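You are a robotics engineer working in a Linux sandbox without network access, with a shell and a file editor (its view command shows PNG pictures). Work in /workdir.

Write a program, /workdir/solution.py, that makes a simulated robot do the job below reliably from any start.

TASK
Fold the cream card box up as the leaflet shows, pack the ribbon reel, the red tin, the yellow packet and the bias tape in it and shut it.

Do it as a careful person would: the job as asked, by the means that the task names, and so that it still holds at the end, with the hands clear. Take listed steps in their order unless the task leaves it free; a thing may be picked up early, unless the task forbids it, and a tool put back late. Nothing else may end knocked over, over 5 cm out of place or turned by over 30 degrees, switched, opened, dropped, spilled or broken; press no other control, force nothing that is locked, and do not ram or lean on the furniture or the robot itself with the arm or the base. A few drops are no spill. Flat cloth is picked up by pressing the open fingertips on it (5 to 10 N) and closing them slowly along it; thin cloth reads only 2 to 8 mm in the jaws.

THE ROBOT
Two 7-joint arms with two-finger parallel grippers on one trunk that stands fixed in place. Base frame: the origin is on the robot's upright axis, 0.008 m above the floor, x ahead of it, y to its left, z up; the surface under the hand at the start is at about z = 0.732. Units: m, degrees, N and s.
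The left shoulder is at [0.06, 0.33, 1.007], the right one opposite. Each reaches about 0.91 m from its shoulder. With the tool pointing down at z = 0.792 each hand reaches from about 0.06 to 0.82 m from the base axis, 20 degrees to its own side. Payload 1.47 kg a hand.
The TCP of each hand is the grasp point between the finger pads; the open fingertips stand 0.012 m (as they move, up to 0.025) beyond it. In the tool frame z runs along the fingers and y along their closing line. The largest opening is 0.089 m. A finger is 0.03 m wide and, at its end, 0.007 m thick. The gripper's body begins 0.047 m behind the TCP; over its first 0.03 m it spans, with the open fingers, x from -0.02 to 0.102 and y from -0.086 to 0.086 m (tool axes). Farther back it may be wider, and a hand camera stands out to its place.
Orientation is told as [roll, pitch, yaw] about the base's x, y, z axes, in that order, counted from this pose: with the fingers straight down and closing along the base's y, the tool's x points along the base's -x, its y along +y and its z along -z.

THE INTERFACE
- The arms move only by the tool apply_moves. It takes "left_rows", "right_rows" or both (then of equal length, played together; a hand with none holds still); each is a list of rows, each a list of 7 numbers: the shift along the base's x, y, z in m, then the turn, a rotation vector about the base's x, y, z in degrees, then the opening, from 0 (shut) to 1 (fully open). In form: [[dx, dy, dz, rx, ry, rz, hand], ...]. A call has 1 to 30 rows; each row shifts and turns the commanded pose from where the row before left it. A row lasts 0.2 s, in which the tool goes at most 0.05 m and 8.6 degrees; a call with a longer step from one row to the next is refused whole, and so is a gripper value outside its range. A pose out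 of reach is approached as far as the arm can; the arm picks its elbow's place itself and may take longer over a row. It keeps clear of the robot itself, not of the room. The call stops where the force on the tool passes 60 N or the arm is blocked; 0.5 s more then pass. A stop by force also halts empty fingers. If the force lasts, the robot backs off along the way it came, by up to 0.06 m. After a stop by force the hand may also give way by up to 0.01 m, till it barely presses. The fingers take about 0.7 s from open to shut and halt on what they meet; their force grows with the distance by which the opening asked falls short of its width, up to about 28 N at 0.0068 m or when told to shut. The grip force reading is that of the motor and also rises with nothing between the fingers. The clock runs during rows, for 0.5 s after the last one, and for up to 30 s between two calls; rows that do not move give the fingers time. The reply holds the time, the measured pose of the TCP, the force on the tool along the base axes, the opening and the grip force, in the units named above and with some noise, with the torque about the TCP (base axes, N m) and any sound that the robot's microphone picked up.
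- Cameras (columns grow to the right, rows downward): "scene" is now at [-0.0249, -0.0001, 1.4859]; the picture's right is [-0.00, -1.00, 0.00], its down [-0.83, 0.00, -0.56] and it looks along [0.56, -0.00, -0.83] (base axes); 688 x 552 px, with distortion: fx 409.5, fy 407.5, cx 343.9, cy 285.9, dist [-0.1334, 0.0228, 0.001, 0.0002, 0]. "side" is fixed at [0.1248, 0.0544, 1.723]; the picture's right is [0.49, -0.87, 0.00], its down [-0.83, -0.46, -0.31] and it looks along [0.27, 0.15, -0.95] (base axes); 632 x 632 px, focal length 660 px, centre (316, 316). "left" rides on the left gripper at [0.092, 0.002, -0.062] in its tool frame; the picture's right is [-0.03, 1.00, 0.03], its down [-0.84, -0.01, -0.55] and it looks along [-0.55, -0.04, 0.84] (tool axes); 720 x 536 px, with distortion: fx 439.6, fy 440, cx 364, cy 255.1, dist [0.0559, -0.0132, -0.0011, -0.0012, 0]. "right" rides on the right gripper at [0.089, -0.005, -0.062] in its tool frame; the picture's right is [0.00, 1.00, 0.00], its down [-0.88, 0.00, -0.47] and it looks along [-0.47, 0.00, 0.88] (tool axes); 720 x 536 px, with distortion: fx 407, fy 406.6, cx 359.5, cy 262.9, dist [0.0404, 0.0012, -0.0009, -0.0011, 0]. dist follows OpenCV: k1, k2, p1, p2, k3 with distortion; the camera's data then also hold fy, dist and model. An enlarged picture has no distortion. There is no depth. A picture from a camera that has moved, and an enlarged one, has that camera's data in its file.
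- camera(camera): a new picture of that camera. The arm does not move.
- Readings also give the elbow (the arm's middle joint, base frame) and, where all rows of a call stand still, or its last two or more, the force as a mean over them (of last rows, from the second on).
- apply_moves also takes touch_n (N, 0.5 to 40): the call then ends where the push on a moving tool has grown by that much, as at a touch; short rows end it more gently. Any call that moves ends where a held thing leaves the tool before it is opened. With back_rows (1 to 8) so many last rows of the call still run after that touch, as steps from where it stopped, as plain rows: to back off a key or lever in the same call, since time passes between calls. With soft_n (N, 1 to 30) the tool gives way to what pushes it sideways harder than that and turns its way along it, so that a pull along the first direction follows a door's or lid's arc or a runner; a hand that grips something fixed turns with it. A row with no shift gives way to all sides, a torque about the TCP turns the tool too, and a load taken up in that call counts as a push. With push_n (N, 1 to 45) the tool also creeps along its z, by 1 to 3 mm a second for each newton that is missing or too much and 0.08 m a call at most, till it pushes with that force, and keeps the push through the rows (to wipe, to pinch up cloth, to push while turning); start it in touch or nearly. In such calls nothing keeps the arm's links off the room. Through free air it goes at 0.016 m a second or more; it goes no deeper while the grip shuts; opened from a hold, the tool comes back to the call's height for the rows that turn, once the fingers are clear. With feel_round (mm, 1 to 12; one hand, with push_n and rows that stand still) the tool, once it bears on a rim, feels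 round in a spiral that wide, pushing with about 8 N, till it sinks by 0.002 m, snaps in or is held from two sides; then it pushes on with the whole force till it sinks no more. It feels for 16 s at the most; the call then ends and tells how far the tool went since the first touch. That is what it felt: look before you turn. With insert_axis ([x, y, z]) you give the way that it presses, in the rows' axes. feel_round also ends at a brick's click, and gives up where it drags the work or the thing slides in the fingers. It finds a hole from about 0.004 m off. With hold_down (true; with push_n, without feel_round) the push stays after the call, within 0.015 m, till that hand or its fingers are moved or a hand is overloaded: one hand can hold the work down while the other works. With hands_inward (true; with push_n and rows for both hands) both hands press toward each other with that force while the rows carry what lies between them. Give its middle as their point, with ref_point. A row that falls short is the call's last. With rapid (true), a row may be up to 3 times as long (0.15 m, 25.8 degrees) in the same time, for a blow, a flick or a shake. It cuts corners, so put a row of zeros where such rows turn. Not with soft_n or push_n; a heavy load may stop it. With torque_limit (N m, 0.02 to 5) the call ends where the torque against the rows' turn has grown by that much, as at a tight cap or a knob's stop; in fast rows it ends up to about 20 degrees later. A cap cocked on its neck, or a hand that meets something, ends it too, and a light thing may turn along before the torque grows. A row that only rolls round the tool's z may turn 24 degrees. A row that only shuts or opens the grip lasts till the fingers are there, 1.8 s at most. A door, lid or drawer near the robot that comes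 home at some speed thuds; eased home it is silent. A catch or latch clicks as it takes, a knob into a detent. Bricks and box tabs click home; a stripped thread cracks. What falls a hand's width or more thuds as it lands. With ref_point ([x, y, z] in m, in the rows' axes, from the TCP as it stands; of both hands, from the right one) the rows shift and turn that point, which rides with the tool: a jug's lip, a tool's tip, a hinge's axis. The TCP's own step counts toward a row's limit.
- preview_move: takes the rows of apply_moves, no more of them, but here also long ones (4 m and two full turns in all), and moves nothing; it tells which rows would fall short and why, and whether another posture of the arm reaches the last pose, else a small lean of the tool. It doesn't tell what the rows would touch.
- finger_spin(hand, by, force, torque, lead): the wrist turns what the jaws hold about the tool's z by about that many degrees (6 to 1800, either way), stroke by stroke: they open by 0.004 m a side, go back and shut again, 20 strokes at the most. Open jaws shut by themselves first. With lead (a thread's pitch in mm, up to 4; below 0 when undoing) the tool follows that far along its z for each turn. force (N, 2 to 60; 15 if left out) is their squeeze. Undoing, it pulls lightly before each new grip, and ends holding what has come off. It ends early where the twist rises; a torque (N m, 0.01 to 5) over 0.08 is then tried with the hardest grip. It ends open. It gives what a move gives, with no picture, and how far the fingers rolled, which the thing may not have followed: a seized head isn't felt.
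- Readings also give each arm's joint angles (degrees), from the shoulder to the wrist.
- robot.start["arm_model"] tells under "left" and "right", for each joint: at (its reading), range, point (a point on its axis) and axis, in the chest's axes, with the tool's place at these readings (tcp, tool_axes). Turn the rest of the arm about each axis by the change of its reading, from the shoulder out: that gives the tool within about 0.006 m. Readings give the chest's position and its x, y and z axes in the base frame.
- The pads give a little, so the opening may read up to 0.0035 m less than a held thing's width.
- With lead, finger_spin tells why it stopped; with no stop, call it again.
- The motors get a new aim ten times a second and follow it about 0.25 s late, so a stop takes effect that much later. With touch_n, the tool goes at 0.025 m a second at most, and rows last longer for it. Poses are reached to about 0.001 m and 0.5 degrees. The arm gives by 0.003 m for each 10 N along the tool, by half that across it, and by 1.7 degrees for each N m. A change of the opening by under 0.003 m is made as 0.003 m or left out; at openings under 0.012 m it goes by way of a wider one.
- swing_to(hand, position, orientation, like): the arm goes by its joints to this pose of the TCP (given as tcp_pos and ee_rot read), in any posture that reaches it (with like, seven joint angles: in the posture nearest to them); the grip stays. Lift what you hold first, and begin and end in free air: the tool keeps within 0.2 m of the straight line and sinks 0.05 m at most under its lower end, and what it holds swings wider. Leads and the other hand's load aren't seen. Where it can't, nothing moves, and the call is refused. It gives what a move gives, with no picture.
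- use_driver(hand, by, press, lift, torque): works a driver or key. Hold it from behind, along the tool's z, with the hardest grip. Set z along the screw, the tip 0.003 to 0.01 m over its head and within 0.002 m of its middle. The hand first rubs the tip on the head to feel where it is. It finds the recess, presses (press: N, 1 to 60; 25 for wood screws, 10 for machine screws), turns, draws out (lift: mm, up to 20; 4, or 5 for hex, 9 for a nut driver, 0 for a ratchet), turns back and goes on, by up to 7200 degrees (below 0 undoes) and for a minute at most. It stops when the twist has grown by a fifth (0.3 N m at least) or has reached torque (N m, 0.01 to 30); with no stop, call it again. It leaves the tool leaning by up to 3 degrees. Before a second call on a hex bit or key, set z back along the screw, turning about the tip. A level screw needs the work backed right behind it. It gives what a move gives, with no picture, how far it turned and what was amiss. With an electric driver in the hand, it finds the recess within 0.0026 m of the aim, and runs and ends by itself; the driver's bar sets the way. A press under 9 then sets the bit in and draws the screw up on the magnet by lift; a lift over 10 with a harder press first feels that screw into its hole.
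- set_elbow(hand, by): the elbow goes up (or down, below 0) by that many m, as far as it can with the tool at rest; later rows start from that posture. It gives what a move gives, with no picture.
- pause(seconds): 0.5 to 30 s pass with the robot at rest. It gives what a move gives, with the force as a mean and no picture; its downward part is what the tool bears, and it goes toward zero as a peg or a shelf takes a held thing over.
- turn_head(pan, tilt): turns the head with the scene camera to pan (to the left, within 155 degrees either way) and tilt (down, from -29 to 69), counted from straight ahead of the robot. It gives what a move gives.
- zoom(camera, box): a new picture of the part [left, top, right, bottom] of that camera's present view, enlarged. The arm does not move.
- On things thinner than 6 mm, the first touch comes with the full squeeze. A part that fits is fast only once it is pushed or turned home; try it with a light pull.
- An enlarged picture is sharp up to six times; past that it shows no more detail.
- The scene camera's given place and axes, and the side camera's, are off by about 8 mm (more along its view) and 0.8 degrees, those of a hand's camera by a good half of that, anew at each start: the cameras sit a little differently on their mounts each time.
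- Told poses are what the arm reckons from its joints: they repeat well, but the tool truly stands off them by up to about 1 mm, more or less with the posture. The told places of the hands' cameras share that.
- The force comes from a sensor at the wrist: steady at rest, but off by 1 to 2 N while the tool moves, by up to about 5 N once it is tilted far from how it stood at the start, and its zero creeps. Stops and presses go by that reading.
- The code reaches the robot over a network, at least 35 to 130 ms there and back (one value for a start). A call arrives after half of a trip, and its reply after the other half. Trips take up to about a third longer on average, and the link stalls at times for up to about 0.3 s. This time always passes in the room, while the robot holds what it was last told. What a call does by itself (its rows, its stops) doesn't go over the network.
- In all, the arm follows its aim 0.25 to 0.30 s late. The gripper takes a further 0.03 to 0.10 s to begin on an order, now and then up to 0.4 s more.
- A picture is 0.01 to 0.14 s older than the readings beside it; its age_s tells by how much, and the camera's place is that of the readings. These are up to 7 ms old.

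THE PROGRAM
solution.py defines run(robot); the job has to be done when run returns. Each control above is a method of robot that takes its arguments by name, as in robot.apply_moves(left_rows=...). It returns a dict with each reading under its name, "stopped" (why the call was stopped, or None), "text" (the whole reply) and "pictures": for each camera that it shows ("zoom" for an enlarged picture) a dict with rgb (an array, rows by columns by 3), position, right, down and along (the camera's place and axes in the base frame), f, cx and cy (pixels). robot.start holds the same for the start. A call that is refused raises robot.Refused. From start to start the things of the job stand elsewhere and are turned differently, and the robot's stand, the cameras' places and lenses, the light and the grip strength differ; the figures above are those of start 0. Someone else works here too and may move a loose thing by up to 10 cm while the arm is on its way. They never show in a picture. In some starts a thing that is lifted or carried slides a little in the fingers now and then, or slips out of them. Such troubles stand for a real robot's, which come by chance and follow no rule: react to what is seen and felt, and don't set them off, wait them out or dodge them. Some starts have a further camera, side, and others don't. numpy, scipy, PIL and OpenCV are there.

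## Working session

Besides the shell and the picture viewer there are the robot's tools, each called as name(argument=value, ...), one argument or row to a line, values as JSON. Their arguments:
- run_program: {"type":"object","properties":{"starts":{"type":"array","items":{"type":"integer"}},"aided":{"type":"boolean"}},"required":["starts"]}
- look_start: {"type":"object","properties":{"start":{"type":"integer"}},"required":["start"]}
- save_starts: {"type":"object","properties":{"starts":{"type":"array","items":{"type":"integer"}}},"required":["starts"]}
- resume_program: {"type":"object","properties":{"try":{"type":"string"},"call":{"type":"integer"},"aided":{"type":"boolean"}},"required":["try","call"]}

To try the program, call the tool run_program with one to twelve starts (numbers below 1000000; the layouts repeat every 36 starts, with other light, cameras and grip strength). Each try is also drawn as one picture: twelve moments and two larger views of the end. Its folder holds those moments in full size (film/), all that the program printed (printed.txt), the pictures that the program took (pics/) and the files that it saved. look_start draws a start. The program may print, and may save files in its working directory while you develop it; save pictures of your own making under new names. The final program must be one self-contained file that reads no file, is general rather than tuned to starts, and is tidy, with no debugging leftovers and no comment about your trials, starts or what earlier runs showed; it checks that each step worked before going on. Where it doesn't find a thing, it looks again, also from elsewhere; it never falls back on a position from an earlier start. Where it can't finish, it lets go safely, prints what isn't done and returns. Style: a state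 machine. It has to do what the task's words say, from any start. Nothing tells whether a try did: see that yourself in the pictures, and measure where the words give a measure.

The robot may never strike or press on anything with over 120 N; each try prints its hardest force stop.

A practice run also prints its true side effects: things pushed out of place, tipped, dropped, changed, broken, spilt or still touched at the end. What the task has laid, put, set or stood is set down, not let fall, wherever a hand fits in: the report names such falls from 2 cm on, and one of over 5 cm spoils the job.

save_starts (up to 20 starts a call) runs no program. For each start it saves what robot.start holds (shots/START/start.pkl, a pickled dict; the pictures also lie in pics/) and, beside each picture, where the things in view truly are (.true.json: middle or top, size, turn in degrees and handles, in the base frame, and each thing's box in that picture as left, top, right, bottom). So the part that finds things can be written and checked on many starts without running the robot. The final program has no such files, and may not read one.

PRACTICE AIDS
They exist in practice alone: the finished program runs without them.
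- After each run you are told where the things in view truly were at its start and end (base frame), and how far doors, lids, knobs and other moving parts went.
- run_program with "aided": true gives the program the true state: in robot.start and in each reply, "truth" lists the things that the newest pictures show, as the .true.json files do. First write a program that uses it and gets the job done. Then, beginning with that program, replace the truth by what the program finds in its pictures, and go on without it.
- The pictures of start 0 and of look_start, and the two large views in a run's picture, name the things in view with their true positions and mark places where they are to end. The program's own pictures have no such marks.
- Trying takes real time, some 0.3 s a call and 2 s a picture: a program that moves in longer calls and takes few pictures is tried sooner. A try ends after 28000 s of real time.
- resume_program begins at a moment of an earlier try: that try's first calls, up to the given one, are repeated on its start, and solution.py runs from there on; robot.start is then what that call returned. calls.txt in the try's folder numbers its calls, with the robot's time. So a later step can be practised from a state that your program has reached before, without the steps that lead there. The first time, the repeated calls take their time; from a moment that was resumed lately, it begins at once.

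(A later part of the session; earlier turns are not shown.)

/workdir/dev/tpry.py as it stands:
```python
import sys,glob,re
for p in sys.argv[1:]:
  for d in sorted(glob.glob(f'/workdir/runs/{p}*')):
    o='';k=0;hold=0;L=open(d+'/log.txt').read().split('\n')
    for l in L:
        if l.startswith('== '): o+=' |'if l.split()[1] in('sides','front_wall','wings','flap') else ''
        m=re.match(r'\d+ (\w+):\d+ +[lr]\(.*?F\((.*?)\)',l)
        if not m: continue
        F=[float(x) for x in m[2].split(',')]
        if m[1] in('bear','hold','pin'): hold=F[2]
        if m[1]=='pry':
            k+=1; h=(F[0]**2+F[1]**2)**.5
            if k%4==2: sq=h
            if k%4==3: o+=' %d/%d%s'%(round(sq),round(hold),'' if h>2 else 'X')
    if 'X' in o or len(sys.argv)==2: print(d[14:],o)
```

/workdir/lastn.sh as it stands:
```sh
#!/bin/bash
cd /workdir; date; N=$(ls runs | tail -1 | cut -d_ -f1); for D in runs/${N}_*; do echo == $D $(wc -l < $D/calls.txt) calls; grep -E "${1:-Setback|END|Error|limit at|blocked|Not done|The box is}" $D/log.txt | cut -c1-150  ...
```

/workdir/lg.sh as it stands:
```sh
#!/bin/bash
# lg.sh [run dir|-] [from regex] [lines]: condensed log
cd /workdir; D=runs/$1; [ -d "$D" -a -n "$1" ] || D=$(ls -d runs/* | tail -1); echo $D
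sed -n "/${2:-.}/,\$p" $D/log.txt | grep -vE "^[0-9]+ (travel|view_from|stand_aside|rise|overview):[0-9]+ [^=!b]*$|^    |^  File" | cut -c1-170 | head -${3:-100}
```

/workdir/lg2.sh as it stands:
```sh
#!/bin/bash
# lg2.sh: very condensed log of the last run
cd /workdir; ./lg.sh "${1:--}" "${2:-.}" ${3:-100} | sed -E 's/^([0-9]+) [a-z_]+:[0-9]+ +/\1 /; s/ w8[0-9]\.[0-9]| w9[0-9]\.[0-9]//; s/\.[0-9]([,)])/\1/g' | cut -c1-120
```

run_program(
  starts=[200,201,202,203,204,205,206,207,208,209],
  aided=true,
)

```text
start 200: the program ran to its end; ended at 783 s after 369 calls; force stops 0; side effects: none; picture: runs/102_start200/film.png
truly, at the start (base frame, m): cream card box middle [0.55, 0.173, 0.745], turned -7.0 degrees; ribbon reel middle [0.604, -0.174, 0.753], turned 110.0 degrees; cream card box inside top [0.55, 0.174, 0.746], turned -7.0 degrees; red tin middle [0.394, 0.034, 0.753], turned 7.0 degrees; yellow packet middle [0.524, -0.072, 0.752], turned -93.0 degrees; bias tape middle [0.42, -0.171, 0.752], turned -68.0 degrees; cream card box left side middle [0.438, 0.186, 0.745], turned to -0.0 degrees (shut 90.0, open 0.0); cream card box left front ear middle [0.425, 0.079, 0.745], turned to -0.0 degrees (shut 90.0, open 0.0); cream card box left back ear middle [0.451, 0.293, 0.745], turned to 0.0 degrees (shut 90.0, open 0.0); cream card box front wall middle [0.537, 0.065, 0.745], turned to -0.0 degrees (shut 90.0, open 0.0); cream card box back wall middle [0.563, 0.28, 0.745], turned to -0.0 degrees (shut 90.0, open 0.0); cream card box wall top middle [0.534, 0.035, 0.745], turned to -0.0 degrees (shut 90.0, open 0.0); cream card box inner wall middle [0.53, 0.006, 0.745], turned to -0.0 degrees (shut 90.0, open 0.0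); cream card box left lid wing middle [0.474, 0.398, 0.745], turned to 0.0 degrees (shut 90.0, open 0.0); cream card box right side middle [0.662, 0.159, 0.745], turned to -0.0 degrees (shut 90.0, open 0.0); cream card box right front ear middle [0.649, 0.052, 0.745], turned to -0.0 degrees (shut 90.0, open 0.0)
truly, at the end (base frame, m): cream card box middle [0.44, 0.046, 0.745], turned 5.0 degrees; ribbon reel middle [0.464, 0.086, 0.756], turned 100.0 degrees; cream card box inside top [0.44, 0.047, 0.746], turned 5.0 degrees; red tin middle [0.41, 0.005, 0.756], turned -4.0 degrees; yellow packet middle [0.48, 0.017, 0.755], turned -86.0 degrees; bias tape middle [0.398, 0.076, 0.755], turned -86.0 degrees; cream card box left back ear middle [0.377, 0.119, 0.771], turned to 89.5 degrees (shut 90.0, open 0.0)
truly, parts that move: cream card box left side turns from 90 (shut) to 0 (open) degrees: -0 at the start, -0 to 146.9 on the way, 90 at the end; cream card box left front ear turns from 90 (shut) to 0 (open) degrees: -0 at the start, -28.2 to 172 on the way, 89.6 at the end; cream card box left back ear turns from 90 (shut) to 0 (open) degrees: 0 at the start, -28.2 to 172 on the way, 89.5 at the end; cream card box front wall turns from 90 (shut) to 0 (open) degrees: -0 at the start, -0 to 90.7 on the way, 89.5 at the end; cream card box back wall turns from 90 (shut) to 0 (open) degrees: -0 at the start, -0.1 to 90.5 on the way, 86.9 at the end; cream card box wall top turns from 90 (shut) to 0 (open) degrees: -0 at the start, -0.4 to 86.4 on the way, 83.9 at the end; cream card box inner wall turns from 90 (shut) to 0 (open) degrees: -0 at the start, -0 to 133.1 on the way, 95.3 at the end; cream card box left lid wing turns from 90 (shut) to 0 (open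) degrees: 0 at the start, 0 to 155.1 on the way, 91.1 at the end

start 201: the program ran to its end; ended at 732 s after 343 calls; force stops 0; side effects: none; picture: runs/102_start201/film.png
truly, at the start (base frame, m): cream card box middle [0.576, 0.167, 0.738], turned 8.0 degrees; ribbon reel middle [0.377, -0.109, 0.746], turned -82.0 degrees; cream card box inside top [0.576, 0.168, 0.74], turned 8.0 degrees; red tin middle [0.591, -0.174, 0.745], turned -18.0 degrees; yellow packet middle [0.375, 0.031, 0.744], turned -92.0 degrees; bias tape middle [0.446, -0.031, 0.746], turned 94.0 degrees; cream card box left side middle [0.464, 0.152, 0.738], turned to -0.0 degrees (shut 90.0, open 0.0); cream card box left back ear middle [0.45, 0.258, 0.738], turned to 0.0 degrees (shut 90.0, open 0.0); cream card box left front ear middle [0.478, 0.045, 0.738], turned to -0.0 degrees (shut 90.0, open 0.0); cream card box back wall middle [0.562, 0.274, 0.738], turned to -0.0 degrees (shut 90.0, open 0.0); cream card box front wall middle [0.591, 0.059, 0.738], turned to -0.0 degrees (shut 90.0, open 0.0); cream card box wall top middle [0.595, 0.03, 0.738], turned to -0.0 degrees (shut 90.0, open 0.0); cream card box left lid wing middle [0.446, 0.366, 0.738], turned to 0.0 degrees (shut 90.0, open 0.0); cream card box inner wall middle [0.598, 0.0, 0.738], turned to -0.0 degrees (shut 90.0, open 0.0); cream card box lid middle [0.548, 0.376, 0.738], turned to -0.0 degrees (shut 90.0, open 0.0); cream card box right side middle [0.688, 0.182, 0.738], turned to -0.0 degrees (shut 90.0, open 0.0)
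truly, at the end (base frame, m): cream card box middle [0.512, -0.012, 0.738], turned 5.0 degrees; ribbon reel middle [0.537, 0.03, 0.749], turned -152.0 degrees; cream card box inside top [0.512, -0.011, 0.74], turned 5.0 degrees; red tin middle [0.481, -0.053, 0.748], turned -27.0 degrees; yellow packet middle [0.551, -0.041, 0.747], turned -85.0 degrees; bias tape middle [0.47, 0.016, 0.749], turned 95.0 degrees
truly, parts that move: cream card box left side turns from 90 (shut) to 0 (open) degrees: -0 at the start, -0 to 151 on the way, 90.4 at the end; cream card box left back ear turns from 90 (shut) to 0 (open) degrees: 0 at the start, -45.2 to 172 on the way, 89.5 at the end; cream card box left front ear turns from 90 (shut) to 0 (open) degrees: -0 at the start, -45.2 to 172 on the way, 89.6 at the end; cream card box back wall turns from 90 (shut) to 0 (open) degrees: -0 at the start, -0.1 to 90.5 on the way, 87 at the end; cream card box front wall turns from 90 (shut) to 0 (open) degrees: -0 at the start, -0 to 90.7 on the way, 89.5 at the end; cream card box wall top turns from 90 (shut) to 0 (open) degrees: -0 at the start, -0.1 to 85.4 on the way, 82.9 at the end; cream card box left lid wing turns from 90 (shut) to 0 (open) degrees: 0 at the start, 0 to 157.2 on the way, 92.7 at the end; cream card box inner wall turns from 90 (shut) to 0 (open) degrees: -0 at the start, -0.1 to 130.3 on the way, 96.2 at the end

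start 202: the program ran to its end; ended at 438 s after 240 calls; force stops 0; side effects: none; picture: runs/102_start202/film.png
truly, at the start (base frame, m): cream card box middle [0.445, 0.124, 0.734], turned -7.0 degrees; ribbon reel middle [0.332, -0.173, 0.742], turned -69.0 degrees; cream card box inside top [0.445, 0.126, 0.736], turned -7.0 degrees; red tin middle [0.593, -0.119, 0.741], turned 35.0 degrees; yellow packet middle [0.392, -0.145, 0.741], turned -53.0 degrees; bias tape middle [0.491, -0.148, 0.741], turned -74.0 degrees; cream card box front wall middle [0.432, 0.016, 0.734], turned to -0.0 degrees (shut 90.0, open 0.0); cream card box right side middle [0.557, 0.111, 0.734], turned to -0.0 degrees (shut 90.0, open 0.0); cream card box back wall middle [0.457, 0.231, 0.734], turned to -0.0 degrees (shut 90.0, open 0.0); cream card box left side middle [0.332, 0.137, 0.734], turned to -0.0 degrees (shut 90.0, open 0.0); cream card box wall top middle [0.429, -0.013, 0.734], turned to -0.0 degrees (shut 90.0, open 0.0); cream card box right front ear middle [0.545, 0.004, 0.734], turned to -0.0 degrees (shut 90.0, open 0.0); cream card box left front ear middle [0.32, 0.03, 0.734], turned to -0.0 degrees (shut 90.0, open 0.0); cream card box right back ear middle [0.569, 0.218, 0.734], turned to 0.0 degrees (shut 90.0, open 0.0); cream card box inner wall middle [0.426, -0.043, 0.734], turned to -0.0 degrees (shut 90.0, open 0.0); cream card box left back ear middle [0.345, 0.244, 0.734], turned to 0.0 degrees (shut 90.0, open 0.0)
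truly, at the end (base frame, m): cream card box middle [0.449, 0.129, 0.734], turned -4.0 degrees; ribbon reel middle [0.332, -0.173, 0.742], turned -69.0 degrees; cream card box inside top [0.449, 0.13, 0.736], turned -4.0 degrees; red tin middle [0.593, -0.119, 0.741], turned 35.0 degrees; yellow packet middle [0.392, -0.145, 0.741], turned -53.0 degrees; bias tape middle [0.491, -0.148, 0.741], turned -74.0 degrees; cream card box front wall middle [0.442, 0.021, 0.734], turned to 0.0 degrees (shut 90.0, open 0.0); cream card box right side middle [0.562, 0.121, 0.734], turned to 0.0 degrees (shut 90.0, open 0.0); cream card box wall top middle [0.44, -0.009, 0.734], turned to -0.0 degrees (shut 90.0, open 0.0); cream card box right back ear middle [0.569, 0.229, 0.734], turned to 0.0 degrees (shut 90.0, open 0.0); cream card box inner wall middle [0.438, -0.039, 0.734], turned to -0.0 degrees (shut 90.0, open 0.0); cream card box left front ear middle [0.329, 0.029, 0.734], turned to 0.0 degrees (shut 90.0, open 0.0); cream card box right front ear middle [0.555, 0.014, 0.734], turned to 0.0 degrees (shut 90.0, open 0.0); cream card box back wall middle [0.456, 0.237, 0.734], turned to -0.0 degrees (shut 90.0, open 0.0); cream card box left side middle [0.336, 0.136, 0.734], turned to 0.1 degrees (shut 90.0, open 0.0); leaflet middle [0.779, 0.235, 0.865], turned -103.0 degrees
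truly, parts that move: cream card box front wall turns from 90 (shut) to 0 (open) degrees: -0 at the start, -0 to -0 on the way, 0 at the end; cream card box right side turns from 90 (shut) to 0 (open) degrees: -0 at the start, -0 to 0.1 on the way, 0 at the end; cream card box back wall turns from 90 (shut) to 0 (open) degrees: -0 at the start, -0 to -0 on the way, -0 at the end; cream card box left side turns from 90 (shut) to 0 (open) degrees: -0 at the start, -0 to 0.1 on the way, 0.1 at the end; cream card box wall top turns from 90 (shut) to 0 (open) degrees: -0 at the start, -0 to -0 on the way, -0 at the end; cream card box right front ear turns from 90 (shut) to 0 (open) degrees: -0 at the start, -0 to -0 on the way, 0 at the end; cream card box left front ear turns from 90 (shut) to 0 (open) degrees: -0 at the start, -0 to -0 on the way, 0 at the end; cream card box right back ear turns from 90 (shut) to 0 (open) degrees: 0 at the start, 0 to 0 on the way, 0 at the end

start 203: the program ran to its end; ended at 756 s after 356 calls; force stops 1, the hardest at 60 N; side effects: none; picture: runs/102_start203/film.png
truly, at the start (base frame, m): cream card box middle [0.485, 0.16, 0.75], turned -13.0 degrees; ribbon reel middle [0.304, -0.022, 0.758], turned 5.0 degrees; cream card box inside top [0.485, 0.162, 0.752], turned -13.0 degrees; red tin middle [0.402, -0.086, 0.758], turned -107.0 degrees; yellow packet middle [0.536, -0.078, 0.757], turned 168.0 degrees; bias tape middle [0.442, -0.169, 0.758], turned 171.0 degrees; cream card box left side middle [0.375, 0.186, 0.75], turned to -0.0 degrees (shut 90.0, open 0.0); cream card box left front ear middle [0.35, 0.081, 0.75], turned to -0.0 degrees (shut 90.0, open 0.0); cream card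 box front wall middle [0.46, 0.055, 0.75], turned to -0.0 degrees (shut 90.0, open 0.0); cream card box wall top middle [0.453, 0.026, 0.75], turned to -0.0 degrees (shut 90.0, open 0.0); cream card box left back ear middle [0.4, 0.291, 0.75], turned to 0.0 degrees (shut 90.0, open 0.0); cream card box inner wall middle [0.446, -0.003, 0.75], turned to -0.0 degrees (shut 90.0, open 0.0); cream card box back wall middle [0.51, 0.265, 0.75], turned to -0.0 degrees (shut 90.0, open 0.0); cream card box right side middle [0.595, 0.134, 0.75], turned to -0.0 degrees (shut 90.0, open 0.0); cream card box right front ear middle [0.57, 0.029, 0.75], turned to -0.0 degrees (shut 90.0, open 0.0); cream card box left lid wing middle [0.435, 0.392, 0.75], turned to 0.0 degrees (shut 90.0, open 0.0)
truly, at the end (base frame, m): cream card box middle [0.493, 0.044, 0.75], turned 20.0 degrees; ribbon reel middle [0.505, 0.087, 0.761], turned -20.0 degrees; cream card box inside top [0.492, 0.046, 0.752], turned 20.0 degrees; red tin middle [0.473, -0.004, 0.761], turned -73.0 degrees; yellow packet middle [0.538, 0.026, 0.76], turned 110.0 degrees; bias tape middle [0.444, 0.062, 0.761], turned 110.0 degrees
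truly, parts that move: cream card box left side turns from 90 (shut) to 0 (open) degrees: -0 at the start, -0 to 149.3 on the way, 90.1 at the end; cream card box left front ear turns from 90 (shut) to 0 (open) degrees: -0 at the start, -38.6 to 172 on the way, 89.6 at the end; cream card box front wall turns from 90 (shut) to 0 (open) degrees: -0 at the start, -0 to 90.7 on the way, 89.5 at the end; cream card box wall top turns from 90 (shut) to 0 (open) degrees: -0 at the start, -0 to 87.1 on the way, 84.7 at the end; cream card box left back ear turns from 90 (shut) to 0 (open) degrees: 0 at the start, -38.5 to 171.7 on the way, 89.7 at the end; cream card box inner wall turns from 90 (shut) to 0 (open) degrees: -0 at the start, -0 to 131.5 on the way, 94.5 at the end; cream card box back wall turns from 90 (shut) to 0 (open) degrees: -0 at the start, -0.1 to 90.5 on the way, 87.1 at the end; cream card box right side turns from 90 (shut) to 0 (open) degrees: -0 at the start, -0 to 155.1 on the way, 91.4 at the end

start 204: the program ran to its end; ended at 733 s after 357 calls; force stops 0; side effects: none; picture: runs/102_start204/film.png
truly, at the start (base frame, m): cream card box middle [0.599, 0.17, 0.746], turned 14.0 degrees; ribbon reel middle [0.69, -0.125, 0.754], turned -166.0 degrees; cream card box inside top [0.598, 0.171, 0.747], turned 14.0 degrees; red tin middle [0.441, -0.14, 0.753], turned 10.0 degrees; yellow packet middle [0.577, -0.081, 0.752], turned -14.0 degrees; bias tape middle [0.555, -0.148, 0.753], turned -104.0 degrees; cream card box left side middle [0.489, 0.142, 0.746], turned to -0.0 degrees (shut 90.0, open 0.0); cream card box left back ear middle [0.463, 0.246, 0.746], turned to 0.0 degrees (shut 90.0, open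 0.0); cream card box left front ear middle [0.516, 0.037, 0.746], turned to -0.0 degrees (shut 90.0, open 0.0); cream card box back wall middle [0.572, 0.275, 0.746], turned to -0.0 degrees (shut 90.0, open 0.0); cream card box front wall middle [0.626, 0.065, 0.746], turned to -0.0 degrees (shut 90.0, open 0.0); cream card box left lid wing middle [0.446, 0.352, 0.746], turned to 0.0 degrees (shut 90.0, open 0.0); cream card box wall top middle [0.633, 0.036, 0.746], turned to -0.0 degrees (shut 90.0, open 0.0); cream card box inner wall middle [0.641, 0.008, 0.746], turned to -0.0 degrees (shut 90.0, open 0.0); cream card box lid middle [0.546, 0.374, 0.746], turned to -0.0 degrees (shut 90.0, open 0.0); cream card box right side middle [0.708, 0.198, 0.746], turned to -0.0 degrees (shut 90.0, open 0.0)
truly, at the end (base frame, m): cream card box middle [0.47, 0.017, 0.746], turned -1.0 degrees; ribbon reel middle [0.499, 0.054, 0.757], turned 179.0 degrees; cream card box inside top [0.47, 0.018, 0.747], turned -1.0 degrees; yellow packet middle [0.507, -0.017, 0.755], turned -90.0 degrees; bias tape middle [0.431, 0.048, 0.756], turned -91.0 degrees
truly, parts that move: cream card box left side turns from 90 (shut) to 0 (open) degrees: -0 at the start, -0 to 147 on the way, 89.6 at the end; cream card box left back ear turns from 90 (shut) to 0 (open) degrees: 0 at the start, -28.5 to 172 on the way, 89.4 at the end; cream card box left front ear turns from 90 (shut) to 0 (open) degrees: -0 at the start, -28.6 to 172 on the way, 89.6 at the end; cream card box back wall turns from 90 (shut) to 0 (open) degrees: -0 at the start, -0.1 to 90.5 on the way, 87 at the end; cream card box front wall turns from 90 (shut) to 0 (open) degrees: -0 at the start, -0 to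 90.6 on the way, 89.5 at the end; cream card box left lid wing turns from 90 (shut) to 0 (open) degrees: 0 at the start, 0 to 155.2 on the way, 91.4 at the end; cream card box wall top turns from 90 (shut) to 0 (open) degrees: -0 at the start, -0.1 to 88.1 on the way, 85.2 at the end; cream card box inner wall turns from 90 (shut) to 0 (open) degrees: -0 at the start, -0.1 to 130 on the way, 94 at the end

start 205: the program ran to its end; ended at 765 s after 385 calls; force stops 0; side effects: none; picture: runs/102_start205/film.png
truly, at the start (base frame, m): cream card box middle [0.482, 0.165, 0.732], turned 35.0 degrees; ribbon reel middle [0.433, -0.058, 0.74], turned -30.0 degrees; cream card box inside top [0.481, 0.167, 0.733], turned 35.0 degrees; red tin middle [0.654, -0.01, 0.74], turned 158.0 degrees; yellow packet middle [0.646, -0.14, 0.739], turned -105.0 degrees; bias tape middle [0.549, -0.07, 0.74], turned -50.0 degrees; cream card box back wall middle [0.419, 0.253, 0.732], turned to -0.0 degrees (shut 90.0, open 0.0); cream card box left side middle [0.39, 0.1, 0.732], turned to -0.0 degrees (shut 90.0, open 0.0); cream card box left back ear middle [0.328, 0.187, 0.732], turned to 0.0 degrees (shut 90.0, open 0.0); cream card box right side middle [0.574, 0.231, 0.732], turned to -0.0 degrees (shut 90.0, open 0.0); cream card box right back ear middle [0.512, 0.318, 0.732], turned to 0.0 degrees (shut 90.0, open 0.0); cream card box front wall middle [0.545, 0.077, 0.732], turned to -0.0 degrees (shut 90.0, open 0.0); cream card box lid middle [0.36, 0.337, 0.732], turned to -0.0 degrees (shut 90.0, open 0.0); cream card box left front ear middle [0.452, 0.012, 0.732], turned to -0.0 degrees (shut 90.0, open 0.0); cream card box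 left lid wing middle [0.274, 0.281, 0.732], turned to 0.0 degrees (shut 90.0, open 0.0); cream card box wall top middle [0.562, 0.052, 0.732], turned to -0.0 degrees (shut 90.0, open 0.0)
truly, at the end (base frame, m): cream card box middle [0.481, 0.017, 0.732], turned 6.0 degrees; ribbon reel middle [0.505, 0.056, 0.743], turned -54.0 degrees; cream card box inside top [0.48, 0.019, 0.733], turned 6.0 degrees; red tin middle [0.451, -0.025, 0.743], turned 135.0 degrees; yellow packet middle [0.521, -0.011, 0.742], turned -84.0 degrees; bias tape middle [0.438, 0.045, 0.743], turned -84.0 degrees
truly, parts that move: cream card box back wall turns from 90 (shut) to 0 (open) degrees: -0 at the start, -0.1 to 90.5 on the way, 87 at the end; cream card box left side turns from 90 (shut) to 0 (open) degrees: -0 at the start, -0 to 150.6 on the way, 90.3 at the end; cream card box left back ear turns from 90 (shut) to 0 (open) degrees: 0 at the start, -43.8 to 172 on the way, 89.5 at the end; cream card box right side turns from 90 (shut) to 0 (open) degrees: -0 at the start, -0 to 151.8 on the way, 90.7 at the end; cream card box right back ear turns from 90 (shut) to 0 (open) degrees: 0 at the start, -47.6 to 172 on the way, 89.5 at the end; cream card box front wall turns from 90 (shut) to 0 (open) degrees: -0 at the start, -0 to 90.7 on the way, 89.5 at the end; cream card box lid turns from 90 (shut) to 0 (open) degrees: -0 at the start, -0 to 93 on the way, 93 at the end; cream card box left front ear turns from 90 (shut) to 0 (open) degrees: -0 at the start, -43.9 to 171.5 on the way, 89.6 at the end

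start 206: the program ran to its end; ended at 809 s after 371 calls; force stops 0; side effects: none; picture: runs/102_start206/film.png
truly, at the start (base frame, m): cream card box middle [0.54, 0.165, 0.741], turned -4.0 degrees; ribbon reel middle [0.541, -0.118, 0.75], turned 85.0 degrees; cream card box inside top [0.54, 0.166, 0.742], turned -4.0 degrees; red tin middle [0.773, -0.149, 0.749], turned 110.0 degrees; yellow packet middle [0.65, -0.126, 0.749], turned -8.0 degrees; bias tape middle [0.649, -0.03, 0.749], turned -177.0 degrees; cream card box left side middle [0.427, 0.173, 0.741], turned to -0.0 degrees (shut 90.0, open 0.0); cream card box left back ear middle [0.435, 0.28, 0.741], turned to 0.0 degrees (shut 90.0, open 0.0); cream card box left front ear middle [0.419, 0.065, 0.741], turned to -0.0 degrees (shut 90.0, open 0.0); cream card box back wall middle [0.548, 0.273, 0.741], turned to -0.0 degrees (shut 90.0, open 0.0); cream card box left lid wing middle [0.453, 0.386, 0.741], turned to 0.0 degrees (shut 90.0, open 0.0); cream card box front wall middle [0.532, 0.057, 0.741], turned to -0.0 degrees (shut 90.0, open 0.0); cream card box wall top middle [0.53, 0.027, 0.741], turned to -0.0 degrees (shut 90.0, open 0.0); cream card box lid middle [0.555, 0.375, 0.741], turned to 0.0 degrees (shut 90.0, open 0.0); cream card box inner wall middle [0.528, -0.002, 0.741], turned to -0.0 degrees (shut 90.0, open 0.0); cream card box right side middle [0.653, 0.157, 0.741], turned to -0.0 degrees (shut 90.0, open 0.0)
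truly, at the end (base frame, m): cream card box middle [0.495, 0.031, 0.741], turned 9.0 degrees; ribbon reel middle [0.517, 0.073, 0.753], turned 65.0 degrees; cream card box inside top [0.495, 0.033, 0.742], turned 9.0 degrees; red tin middle [0.471, -0.012, 0.752], turned 104.0 degrees; yellow packet middle [0.539, 0.005, 0.752], turned -80.0 degrees; bias tape middle [0.452, 0.056, 0.752], turned 99.0 degrees
truly, parts that move: cream card box left side turns from 90 (shut) to 0 (open) degrees: -0 at the start, -0 to 147.1 on the way, 89.8 at the end; cream card box left back ear turns from 90 (shut) to 0 (open) degrees: 0 at the start, -28.7 to 172 on the way, 89.4 at the end; cream card box left front ear turns from 90 (shut) to 0 (open) degrees: -0 at the start, -28.7 to 172 on the way, 89.6 at the end; cream card box back wall turns from 90 (shut) to 0 (open) degrees: -0 at the start, -0.1 to 90.5 on the way, 87.2 at the end; cream card box left lid wing turns from 90 (shut) to 0 (open) degrees: 0 at the start, 0 to 151.8 on the way, 89.8 at the end; cream card box front wall turns from 90 (shut) to 0 (open) degrees: -0 at the start, -0 to 90.6 on the way, 89.5 at the end; cream card box wall top turns from 90 (shut) to 0 (open) degrees: -0 at the start, -0 to 84.7 on the way, 81.9 at the end; cream card box lid turns from 90 (shut) to 0 (open) degrees: 0 at the start, 0 to 93.7 on the way, 93.7 at the end

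start 207: the program ran to its end; ended at 837 s after 395 calls; force stops 0; side effects: none; picture: runs/102_start207/film.png
truly, at the start (base frame, m): cream card box middle [0.526, 0.139, 0.747], turned -79.0 degrees; ribbon reel middle [0.297, -0.032, 0.756], turned -136.0 degrees; cream card box inside top [0.527, 0.139, 0.749], turned -79.0 degrees; red tin middle [0.526, -0.181, 0.755], turned 161.0 degrees; yellow packet middle [0.474, -0.099, 0.755], turned -106.0 degrees; bias tape middle [0.375, -0.055, 0.755], turned -168.0 degrees; cream card box front wall middle [0.42, 0.118, 0.747], turned to -0.0 degrees (shut 90.0, open 0.0); cream card box wall top middle [0.39, 0.112, 0.747], turned to -0.0 degrees (shut 90.0, open 0.0); cream card box left front ear middle [0.398, 0.229, 0.747], turned to -0.0 degrees (shut 90.0, open 0.0); cream card box inner wall middle [0.361, 0.106, 0.747], turned to -0.0 degrees (shut 90.0, open 0.0); cream card box left side middle [0.504, 0.25, 0.747], turned to -0.0 degrees (shut 90.0, open 0.0); cream card box right front ear middle [0.442, 0.007, 0.747], turned to -0.0 degrees (shut 90.0, open 0.0); cream card box right side middle [0.548, 0.028, 0.747], turned to -0.0 degrees (shut 90.0, open 0.0); cream card box back wall middle [0.632, 0.16, 0.747], turned to -0.0 degrees (shut 90.0, open 0.0); cream card box left back ear middle [0.609, 0.27, 0.747], turned to 0.0 degrees (shut 90.0, open 0.0); cream card box right back ear middle [0.653, 0.049, 0.747], turned to 0.0 degrees (shut 90.0, open 0.0)
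truly, at the end (base frame, m): cream card box middle [0.494, 0.006, 0.747], turned 3.0 degrees; ribbon reel middle [0.52, 0.045, 0.759], turned -177.0 degrees; cream card box inside top [0.494, 0.008, 0.749], turned 3.0 degrees; red tin middle [0.463, -0.034, 0.758], turned 149.0 degrees; yellow packet middle [0.533, -0.026, 0.758], turned -87.0 degrees; bias tape middle [0.454, 0.036, 0.758], turned 93.0 degrees
truly, parts that move: cream card box front wall turns from 90 (shut) to 0 (open) degrees: -0 at the start, -0 to 90.7 on the way, 89.5 at the end; cream card box wall top turns from 90 (shut) to 0 (open) degrees: -0 at the start, -0 to 86.2 on the way, 82.9 at the end; cream card box left front ear turns from 90 (shut) to 0 (open) degrees: -0 at the start, -28.6 to 172 on the way, 89.6 at the end; cream card box inner wall turns from 90 (shut) to 0 (open) degrees: -0 at the start, -0 to 126.9 on the way, 96.2 at the end; cream card box left side turns from 90 (shut) to 0 (open) degrees: -0 at the start, -0.4 to 147 on the way, 89.3 at the end; cream card box right front ear turns from 90 (shut) to 0 (open) degrees: -0 at the start, -30.6 to 172 on the way, 89.6 at the end; cream card box right side turns from 90 (shut) to 0 (open) degrees: -0 at the start, -0 to 147.5 on the way, 89.5 at the end; cream card box back wall turns from 90 (shut) to 0 (open) degrees: -0 at the start, -0.1 to 90.5 on the way, 87.1 at the end

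start 208: the program ran to its end; ended at 755 s after 348 calls; force stops 0; side effects: none; picture: runs/102_start208/film.png
truly, at the start (base frame, m): cream card box middle [0.602, 0.214, 0.739], turned -11.0 degrees; ribbon reel middle [0.366, -0.017, 0.748], turned -81.0 degrees; cream card box inside top [0.602, 0.216, 0.74], turned -11.0 degrees; red tin middle [0.468, -0.032, 0.746], turned -63.0 degrees; yellow packet middle [0.649, -0.203, 0.746], turned -12.0 degrees; bias tape middle [0.519, -0.153, 0.747], turned -174.0 degrees; cream card box left side middle [0.491, 0.236, 0.739], turned to -0.0 degrees (shut 90.0, open 0.0); cream card box left front ear middle [0.47, 0.13, 0.739], turned to -0.0 degrees (shut 90.0, open 0.0); cream card box inner wall middle [0.57, 0.05, 0.739], turned to -0.0 degrees (shut 90.0, open 0.0); cream card box left back ear middle [0.511, 0.341, 0.739], turned to 0.0 degrees (shut 90.0, open 0.0); cream card box wall top middle [0.576, 0.079, 0.739], turned to -0.0 degrees (shut 90.0, open 0.0); cream card box front wall middle [0.581, 0.108, 0.739], turned to -0.0 degrees (shut 90.0, open 0.0); cream card box back wall middle [0.622, 0.321, 0.739], turned to -0.0 degrees (shut 90.0, open 0.0); cream card box left lid wing middle [0.542, 0.445, 0.739], turned to 0.0 degrees (shut 90.0, open 0.0); cream card box right front ear middle [0.692, 0.087, 0.739], turned to -0.0 degrees (shut 90.0, open 0.0)
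truly, at the end (base frame, m): cream card box middle [0.487, 0.028, 0.739], turned 10.0 degrees; ribbon reel middle [0.507, 0.069, 0.751], turned -162.0 degrees; cream card box inside top [0.487, 0.029, 0.74], turned 10.0 degrees; red tin middle [0.459, -0.016, 0.749], turned -84.0 degrees; yellow packet middle [0.528, 0.001, 0.749], turned -79.0 degrees; bias tape middle [0.441, 0.055, 0.75], turned 100.0 degrees
truly, parts that move: cream card box left side turns from 90 (shut) to 0 (open) degrees: -0 at the start, -0 to 147.7 on the way, 89.4 at the end; cream card box left front ear turns from 90 (shut) to 0 (open) degrees: -0 at the start, -31.6 to 171.5 on the way, 89.6 at the end; cream card box inner wall turns from 90 (shut) to 0 (open) degrees: -0 at the start, -0 to 120.8 on the way, 93 at the end; cream card box left back ear turns from 90 (shut) to 0 (open) degrees: 0 at the start, -31.6 to 172 on the way, 89.4 at the end; cream card box wall top turns from 90 (shut) to 0 (open) degrees: -0 at the start, -0.3 to 88.8 on the way, 86.2 at the end; cream card box front wall turns from 90 (shut) to 0 (open) degrees: -0 at the start, -0 to 90.6 on the way, 89.5 at the end; cream card box back wall turns from 90 (shut) to 0 (open) degrees: -0 at the start, -0.1 to 90.5 on the way, 87.1 at the end; cream card box left lid wing turns from 90 (shut) to 0 (open) degrees: 0 at the start, 0 to 154.3 on the way, 91.3 at the end

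start 209: the program ran to its end; ended at 715 s after 347 calls; force stops 0; side effects: none; picture: runs/102_start209/film.png
truly, at the start (base frame, m): cream card box middle [0.409, 0.264, 0.746], turned -11.0 degrees; ribbon reel middle [0.372, -0.101, 0.754], turned -133.0 degrees; cream card box inside top [0.409, 0.266, 0.748], turned -11.0 degrees; red tin middle [0.337, 0.011, 0.753], turned -45.0 degrees; yellow packet middle [0.539, -0.013, 0.753], turned 15.0 degrees; bias tape middle [0.529, -0.127, 0.754], turned -68.0 degrees; cream card box front wall middle [0.389, 0.157, 0.746], turned to -0.0 degrees (shut 90.0, open 0.0); cream card box wall top middle [0.383, 0.128, 0.746], turned to -0.0 degrees (shut 90.0, open 0.0); cream card box right front ear middle [0.5, 0.137, 0.746], turned to -0.0 degrees (shut 90.0, open 0.0); cream card box inner wall middle [0.378, 0.099, 0.746], turned to -0.0 degrees (shut 90.0, open 0.0); cream card box right side middle [0.52, 0.243, 0.746], turned to -0.0 degrees (shut 90.0, open 0.0); cream card box left front ear middle [0.278, 0.179, 0.746], turned to -0.0 degrees (shut 90.0, open 0.0); cream card box left side middle [0.298, 0.285, 0.746], turned to -0.0 degrees (shut 90.0, open 0.0); cream card box back wall middle [0.429, 0.37, 0.746], turned to -0.0 degrees (shut 90.0, open 0.0); cream card box right back ear middle [0.54, 0.349, 0.746], turned to 0.0 degrees (shut 90.0, open 0.0); cream card box left back ear middle [0.318, 0.39, 0.746], turned to 0.0 degrees (shut 90.0, open 0.0)
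truly, at the end (base frame, m): cream card box middle [0.483, 0.029, 0.746], turned 15.0 degrees; ribbon reel middle [0.5, 0.073, 0.757], turned -118.0 degrees; cream card box inside top [0.483, 0.031, 0.748], turned 15.0 degrees; red tin middle [0.461, -0.014, 0.756], turned -75.0 degrees; yellow packet middle [0.526, 0.01, 0.756], turned -75.0 degrees; bias tape middle [0.437, 0.051, 0.757], turned -75.0 degrees
truly, parts that move: cream card box front wall turns from 90 (shut) to 0 (open) degrees: -0 at the start, -0 to 90.7 on the way, 89.5 at the end; cream card box wall top turns from 90 (shut) to 0 (open) degrees: -0 at the start, -0 to 88 on the way, 86.4 at the end; cream card box right front ear turns from 90 (shut) to 0 (open) degrees: -0 at the start, -36.5 to 172 on the way, 89.6 at the end; cream card box inner wall turns from 90 (shut) to 0 (open) degrees: -0 at the start, -0 to 112.2 on the way, 92.8 at the end; cream card box right side turns from 90 (shut) to 0 (open) degrees: -0 at the start, -0 to 148.9 on the way, 89.5 at the end; cream card box left front ear turns from 90 (shut) to 0 (open) degrees: -0 at the start, -28.4 to 171.8 on the way, 89.6 at the end; cream card box left side turns from 90 (shut) to 0 (open) degrees: -0 at the start, -0 to 147 on the way, 89.4 at the end; cream card box back wall turns from 90 (shut) to 0 (open) degrees: -0 at the start, -0.1 to 90.5 on the way, 87.1 at the end
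```

```bash
cd /workdir && ./lastn.sh "Setback|END|Error|limit at|blocked|Not done|# lid"; python3 dev/tpry.py 102 102x
```

```text
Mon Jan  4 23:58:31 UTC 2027
== runs/102_start200 369 calls
      1   # lid 42
      1 Setback in packing the items: the bias tape is not in the fingers.
      1 END Sr=90 Sl=90 EFr=90 EFl=90 EBr=90 EBl=90 F=90 T=84 I=95 B=87 L=93 Wr=92 Wl=91 Fl=87
== runs/102_start201 343 calls
      1   # lid 42
      1 END Sr=90 Sl=90 EFr=90 EFl=90 EBr=90 EBl=90 F=90 T=83 I=96 B=87 L=93 Wr=92 Wl=93 Fl=87
== runs/102_start202 240 calls
      5 Setback in folding up the sides: the pad slips off the card's edge.
      1 Not done: folding up the sides, folding in the back ears, folding in the front ears, folding up the front wall, rolling the inner wall into its slots,
      1 END Sr=0 Sl=0 EFr=0 EFl=0 EBr=0 EBl=0 F=0 T=-0 I=-0 B=-0 L=0 Wr=0 Wl=0 Fl=0
== runs/102_start203 356 calls
      1 59 pry:1116  l(94.3,16.5,1.6) w88.9 F(-0.7,-0.2,0.8) box(-1.4,0.2,0.4,0.0) !!stopped in row 11 (right hand): the force on the tool passed its limit at
      1 Setback in folding up the sides: the move was stopped: stopped in row 11 (right hand): the force on the tool passed its limit at 60 N (the readings ar
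      1   # lid 42
      1 END Sr=91 Sl=90 EFr=90 EFl=90 EBr=91 EBl=90 F=90 T=85 I=94 B=87 L=93 Wr=92 Wl=93 Fl=86
== runs/102_start204 357 calls
      1   # lid 42
      1 Setback in packing the items: the red tin is not in the fingers.
      1 END Sr=90 Sl=90 EFr=90 EFl=90 EBr=89 EBl=89 F=90 T=85 I=94 B=87 L=93 Wr=91 Wl=91 Fl=87
== runs/102_start205 385 calls
      1 Setback in laying the blank within reach: the move was stopped: stopped in row 7 (right hand): the held thing left the tool; the commanded pose is now
      1   # lid 42
      1 END Sr=91 Sl=90 EFr=90 EFl=90 EBr=90 EBl=90 F=90 T=82 I=97 B=87 L=93 Wr=93 Wl=92 Fl=87
== runs/102_start206 371 calls
      1   # lid 42
      1 Setback in shutting the lid: the lid sprang open.
      1 END Sr=90 Sl=90 EFr=90 EFl=90 EBr=90 EBl=89 F=90 T=82 I=97 B=87 L=94 Wr=90 Wl=90 Fl=86
== runs/102_start207 395 calls
      1   # lid 42
      1 Setback in packing the items: the bias tape is not in the fingers.
      1 END Sr=90 Sl=89 EFr=90 EFl=90 EBr=89 EBl=89 F=90 T=83 I=96 B=87 L=93 Wr=91 Wl=92 Fl=87
== runs/102_start208 348 calls
      1   # lid 42
      1 END Sr=89 Sl=89 EFr=90 EFl=90 EBr=89 EBl=89 F=90 T=86 I=93 B=87 L=93 Wr=93 Wl=91 Fl=86
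== runs/102_start209 347 calls
      1   # lid 42
      1 END Sr=90 Sl=89 EFr=90 EFl=90 EBr=90 EBl=90 F=90 T=86 I=93 B=87 L=93 Wr=91 Wl=91 Fl=86
102_start202  | 8/36X 9/40X 10/41X | 7/38X 7/39X 8/42X | 6/38X 8/42X 8/42X | 8/38X 8/41X 8/42X | 6/38X 7/41X 7/43X
```

```bash
cd /workdir && ./lg.sh 102_start202 "== sides" 24 | cut -c1-130; grep -E "feel_height|calibrate" runs/102_start202/log.txt | tail -6 | cut -c1-120 | sed -n '1p;$p'; ./lg.sh 102_start203 "== sides" 14 | cut -c1-130 | tail -9; ./lg2.sh 102_start206 "== shut" 50 | grep -v sight_box | cut -c1-100
```

```text
runs/102_start202
== sides call 15 t 37.1
16 travel:673  r(-0.7,-199.7,130.3) w0.0 F(0.1,-0.1,-0.1) box(-1.2,0.2,-0.8,0.0)
  # sight_box 446.3,123.5,732.7,-6.2 n223 share 0.90 doubt 0.4 err(-1.3,0.4,-0.8)
21 hold:1062  r(-1.4,-28.9,9.9) w0.0 F(0.4,-1.7,17.5) box(-0.4,1.5,-0.8,0.0)
22 bear:592  r(-1.5,-28.9,9.9) w0.0 F(0.9,-1.0,33.0)
23 bear:592  r(-1.4,-28.9,9.9) w0.0 F(0.0,-0.9,36.4)
  # sight_box 446.1,124.9,732.7,-6.2 n187 share 0.76 doubt 0.4 err(-0.1,0.1,-0.8)
26 travel:673  l(100.8,15.9,117.7) w88.8 F(-0.7,0.1,0.6) box(-0.1,0.1,-0.8,0.0)
28 bear:592  r(1.2,-30.8,9.9) w0.0 F(-3.8,0.8,36.8) box(1.8,0.3,0.2,0.0)
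29 bear:592  r(5.1,-32.0,9.7) w0.0 F(-3.4,0.7,36.1) box(6.0,-1.3,0.2,0.0)
30 bear:592  r(7.5,-31.9,10.0) w0.0 F(-3.8,0.3,38.3) box(8.0,-1.0,0.2,0.0)
31 bear:592  r(10.5,-32.8,9.9) w0.0 F(-3.8,0.4,37.0) box(11.1,-1.7,0.2,0.0)
32 bear:592  r(13.8,-33.4,9.9) w0.0 F(-3.4,0.8,36.1) box(14.2,-2.4,0.2,0.0)
33 pry:1116  l(91.4,15.7,3.7) w89.2 F(6.9,1.4,9.9) box(14.3,-3.4,0.2,0.0)
34 pry:1116  l(89.4,15.8,3.2) w89.2 F(7.8,1.2,11.4)
35 pry:1119  l(58.9,16.2,29.8) w88.8 F(-0.2,0.4,0.4)
36 pry:1121  l(101.6,16.3,19.5) w88.8 F(-0.4,0.4,0.7)
37 bear:592  r(18.1,-34.1,10.0) w0.0 F(-3.5,1.4,38.5) box(18.3,-3.0,0.2,0.0)
38 bear:592  r(21.9,-34.6,10.0) w0.0 F(-4.0,0.6,40.4) box(22.4,-3.5,0.2,0.0)
39 bear:592  r(26.1,-35.7,9.9) w0.0 F(-4.0,0.8,42.0) box(26.6,-5.1,0.2,0.0)
40 bear:592  r(30.4,-36.5,9.8) w0.0 F(-3.5,0.7,40.2) box(30.7,-5.6,0.2,0.0)
41 bear:592  r(35.0,-37.4,10.0) w0.0 F(-4.1,0.4,40.5) box(35.7,-6.1,0.2,0.0)
42 pry:1116  l(91.8,16.2,3.2) w89.2 F(8.3,1.4,11.3) box(35.8,-7.1,0.2,0.0)
43 pry:1116  l(88.9,16.3,3.1) w89.2 F(8.7,1.6,12.4) box(34.8,-7.2,0.2,0.0)
7 feel_height:878  l(-29.8,50.0,3.7) w0.0 F(-0.6,0.0,0.9) !touch
  # calibrate 446.14,123.66,732.74,-6.20,0.35
53 bear:592  r(-0.7,-30.4,10.3) w0.0 F(0.1,-0.7,35.0)
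  # sight_box 488.4,170.8,748.9,0.6 n214 share 0.81 doubt 0.5 err(0.6,0.2,0.4)
58 bear:592  r(-0.8,-30.9,10.3) w0.0 F(-6.8,-0.8,37.6)
59 pry:1116  l(94.3,16.5,1.6) w88.9 F(-0.7,-0.2,0.8) box(-1.4,0.2,0.4,0.0) !!stopped in row 11 (right hand): the force on the tool
60 take_stop:646 pause l(94.5,16.6,1.6) w88.9 F(-0.4,-0.2,0.6) r(-0.8,-30.8,10.8) w0.0 F(0.6,0.3,1.2)
Setback in folding up the sides: the move was stopped: stopped in row 11 (right hand): the force on the tool passed its limit at 6
61 unload:1078  r(-0.4,-30.7,10.1) w0.0 F(-0.0,-0.1,4.0)
62 let_go:1042  l(94.6,36.6,247.0) w88.9 F(-0.4,0.4,-0.1)
63 let_go:1042  r(-0.5,-51.4,238.1) w0.0 F(0.5,0.4,0.0)
runs/102_start206
== shut call 318 t 682.4
323 r(-1,-67,64) w0.0 F(-1,-0,20)
324 r(-2,-67,64) w0.0 F(-0,-0,22)
327 l(-0,63,75) F(0,0,2) B=90 L=43
328 l(0,57,72) F(1,1,2) L=53
329 r(-0,-68,65) w0.0 F(-0,-1,1) box(-0,-1,-0,0)
330 r(-0,-150,72) w0.0 F(-0,-0,-0)
331 l(0,52,63) F(1,0,2) L=68 box(-0,-2,-0,0)
332 r(-0,-141,78) w0.0 F(0,0,0)
333 r(-0,-82,56) w0.0 F(1,-4,-0) EBr=93 B=86 L=70 Fl=87 box(1,7,-0,0)
334 l(3,49,62) F(-0,4,15) L=76 Fl=93 box(3,6,-0,0)
335 r(-1,-165,70) w0.0 F(-0,0,0) EBr=90 EBl=90 L=77 Fl=90 box(2,4,-0,0)
336 l(0,252,249) F(0,-0,0) L=43 Fl=52 box(-0,5,-0,0)
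339 r(-0,-49,53) w0.0 F(0,0,-0)
  # items  reel(30,44|49x49 e3) tape(-37,37|67x33 e2) tin(-31,-32|43x43 e1) packet(38,-23|52x39 e4)
Setback in shutting the lid: the lid sprang open.
342 l(0,271,249) F(1,-0,0)
343 r(0,-78,247) F(-0,-0,-0)
== shut call 346 t 744.3
347 r(0,-131,177) F(0,0,0) box(1,5,0,0)
349 r(-0,-68,111) w0.0 F(-0,-0,-0) box(-0,0,-0,0)
350 r(-0,-68,70) w0.0 F(-0,-0,-0) B=49
351 r(-1,-67,64) w0.0 F(-1,-1,17)
352 r(-1,-67,64) w0.0 F(0,-0,21)
355 l(0,61,76) F(0,-0,2) B=80 L=58
356 l(0,56,71) F(1,0,1) B=84 L=63
357 r(-0,-68,65) w0.0 F(0,0,-0)
358 r(0,-149,72) w0.0 F(-0,-0,-0)
359 l(1,51,63) F(0,-0,2) B=86 L=74
360 r(-0,-140,77) w0.0 F(0,0,-0)
361 r(-0,-80,56) w0.0 F(1,-2,-0) L=72 Fl=91 box(0,6,-0,0)
362 l(0,49,53) F(0,0,2) L=87 box(-1,4,-0,0)
363 r(0,-165,68) w0.0 F(0,0,-0) box(-0,1,-1,0)
364 l(0,252,249) F(1,-0,0)
367 r(0,-51,53) w0.0 F(0,0,-0) L=94 Fl=86
  # items 
The box is folded, packed and shut.
END Sr=90 Sl=90 EFr=90 EFl=90 EBr=90 EBl=89 F=90 T=82 I=97 B=87 L=94 Wr=90 Wl=90 Fl=86
```

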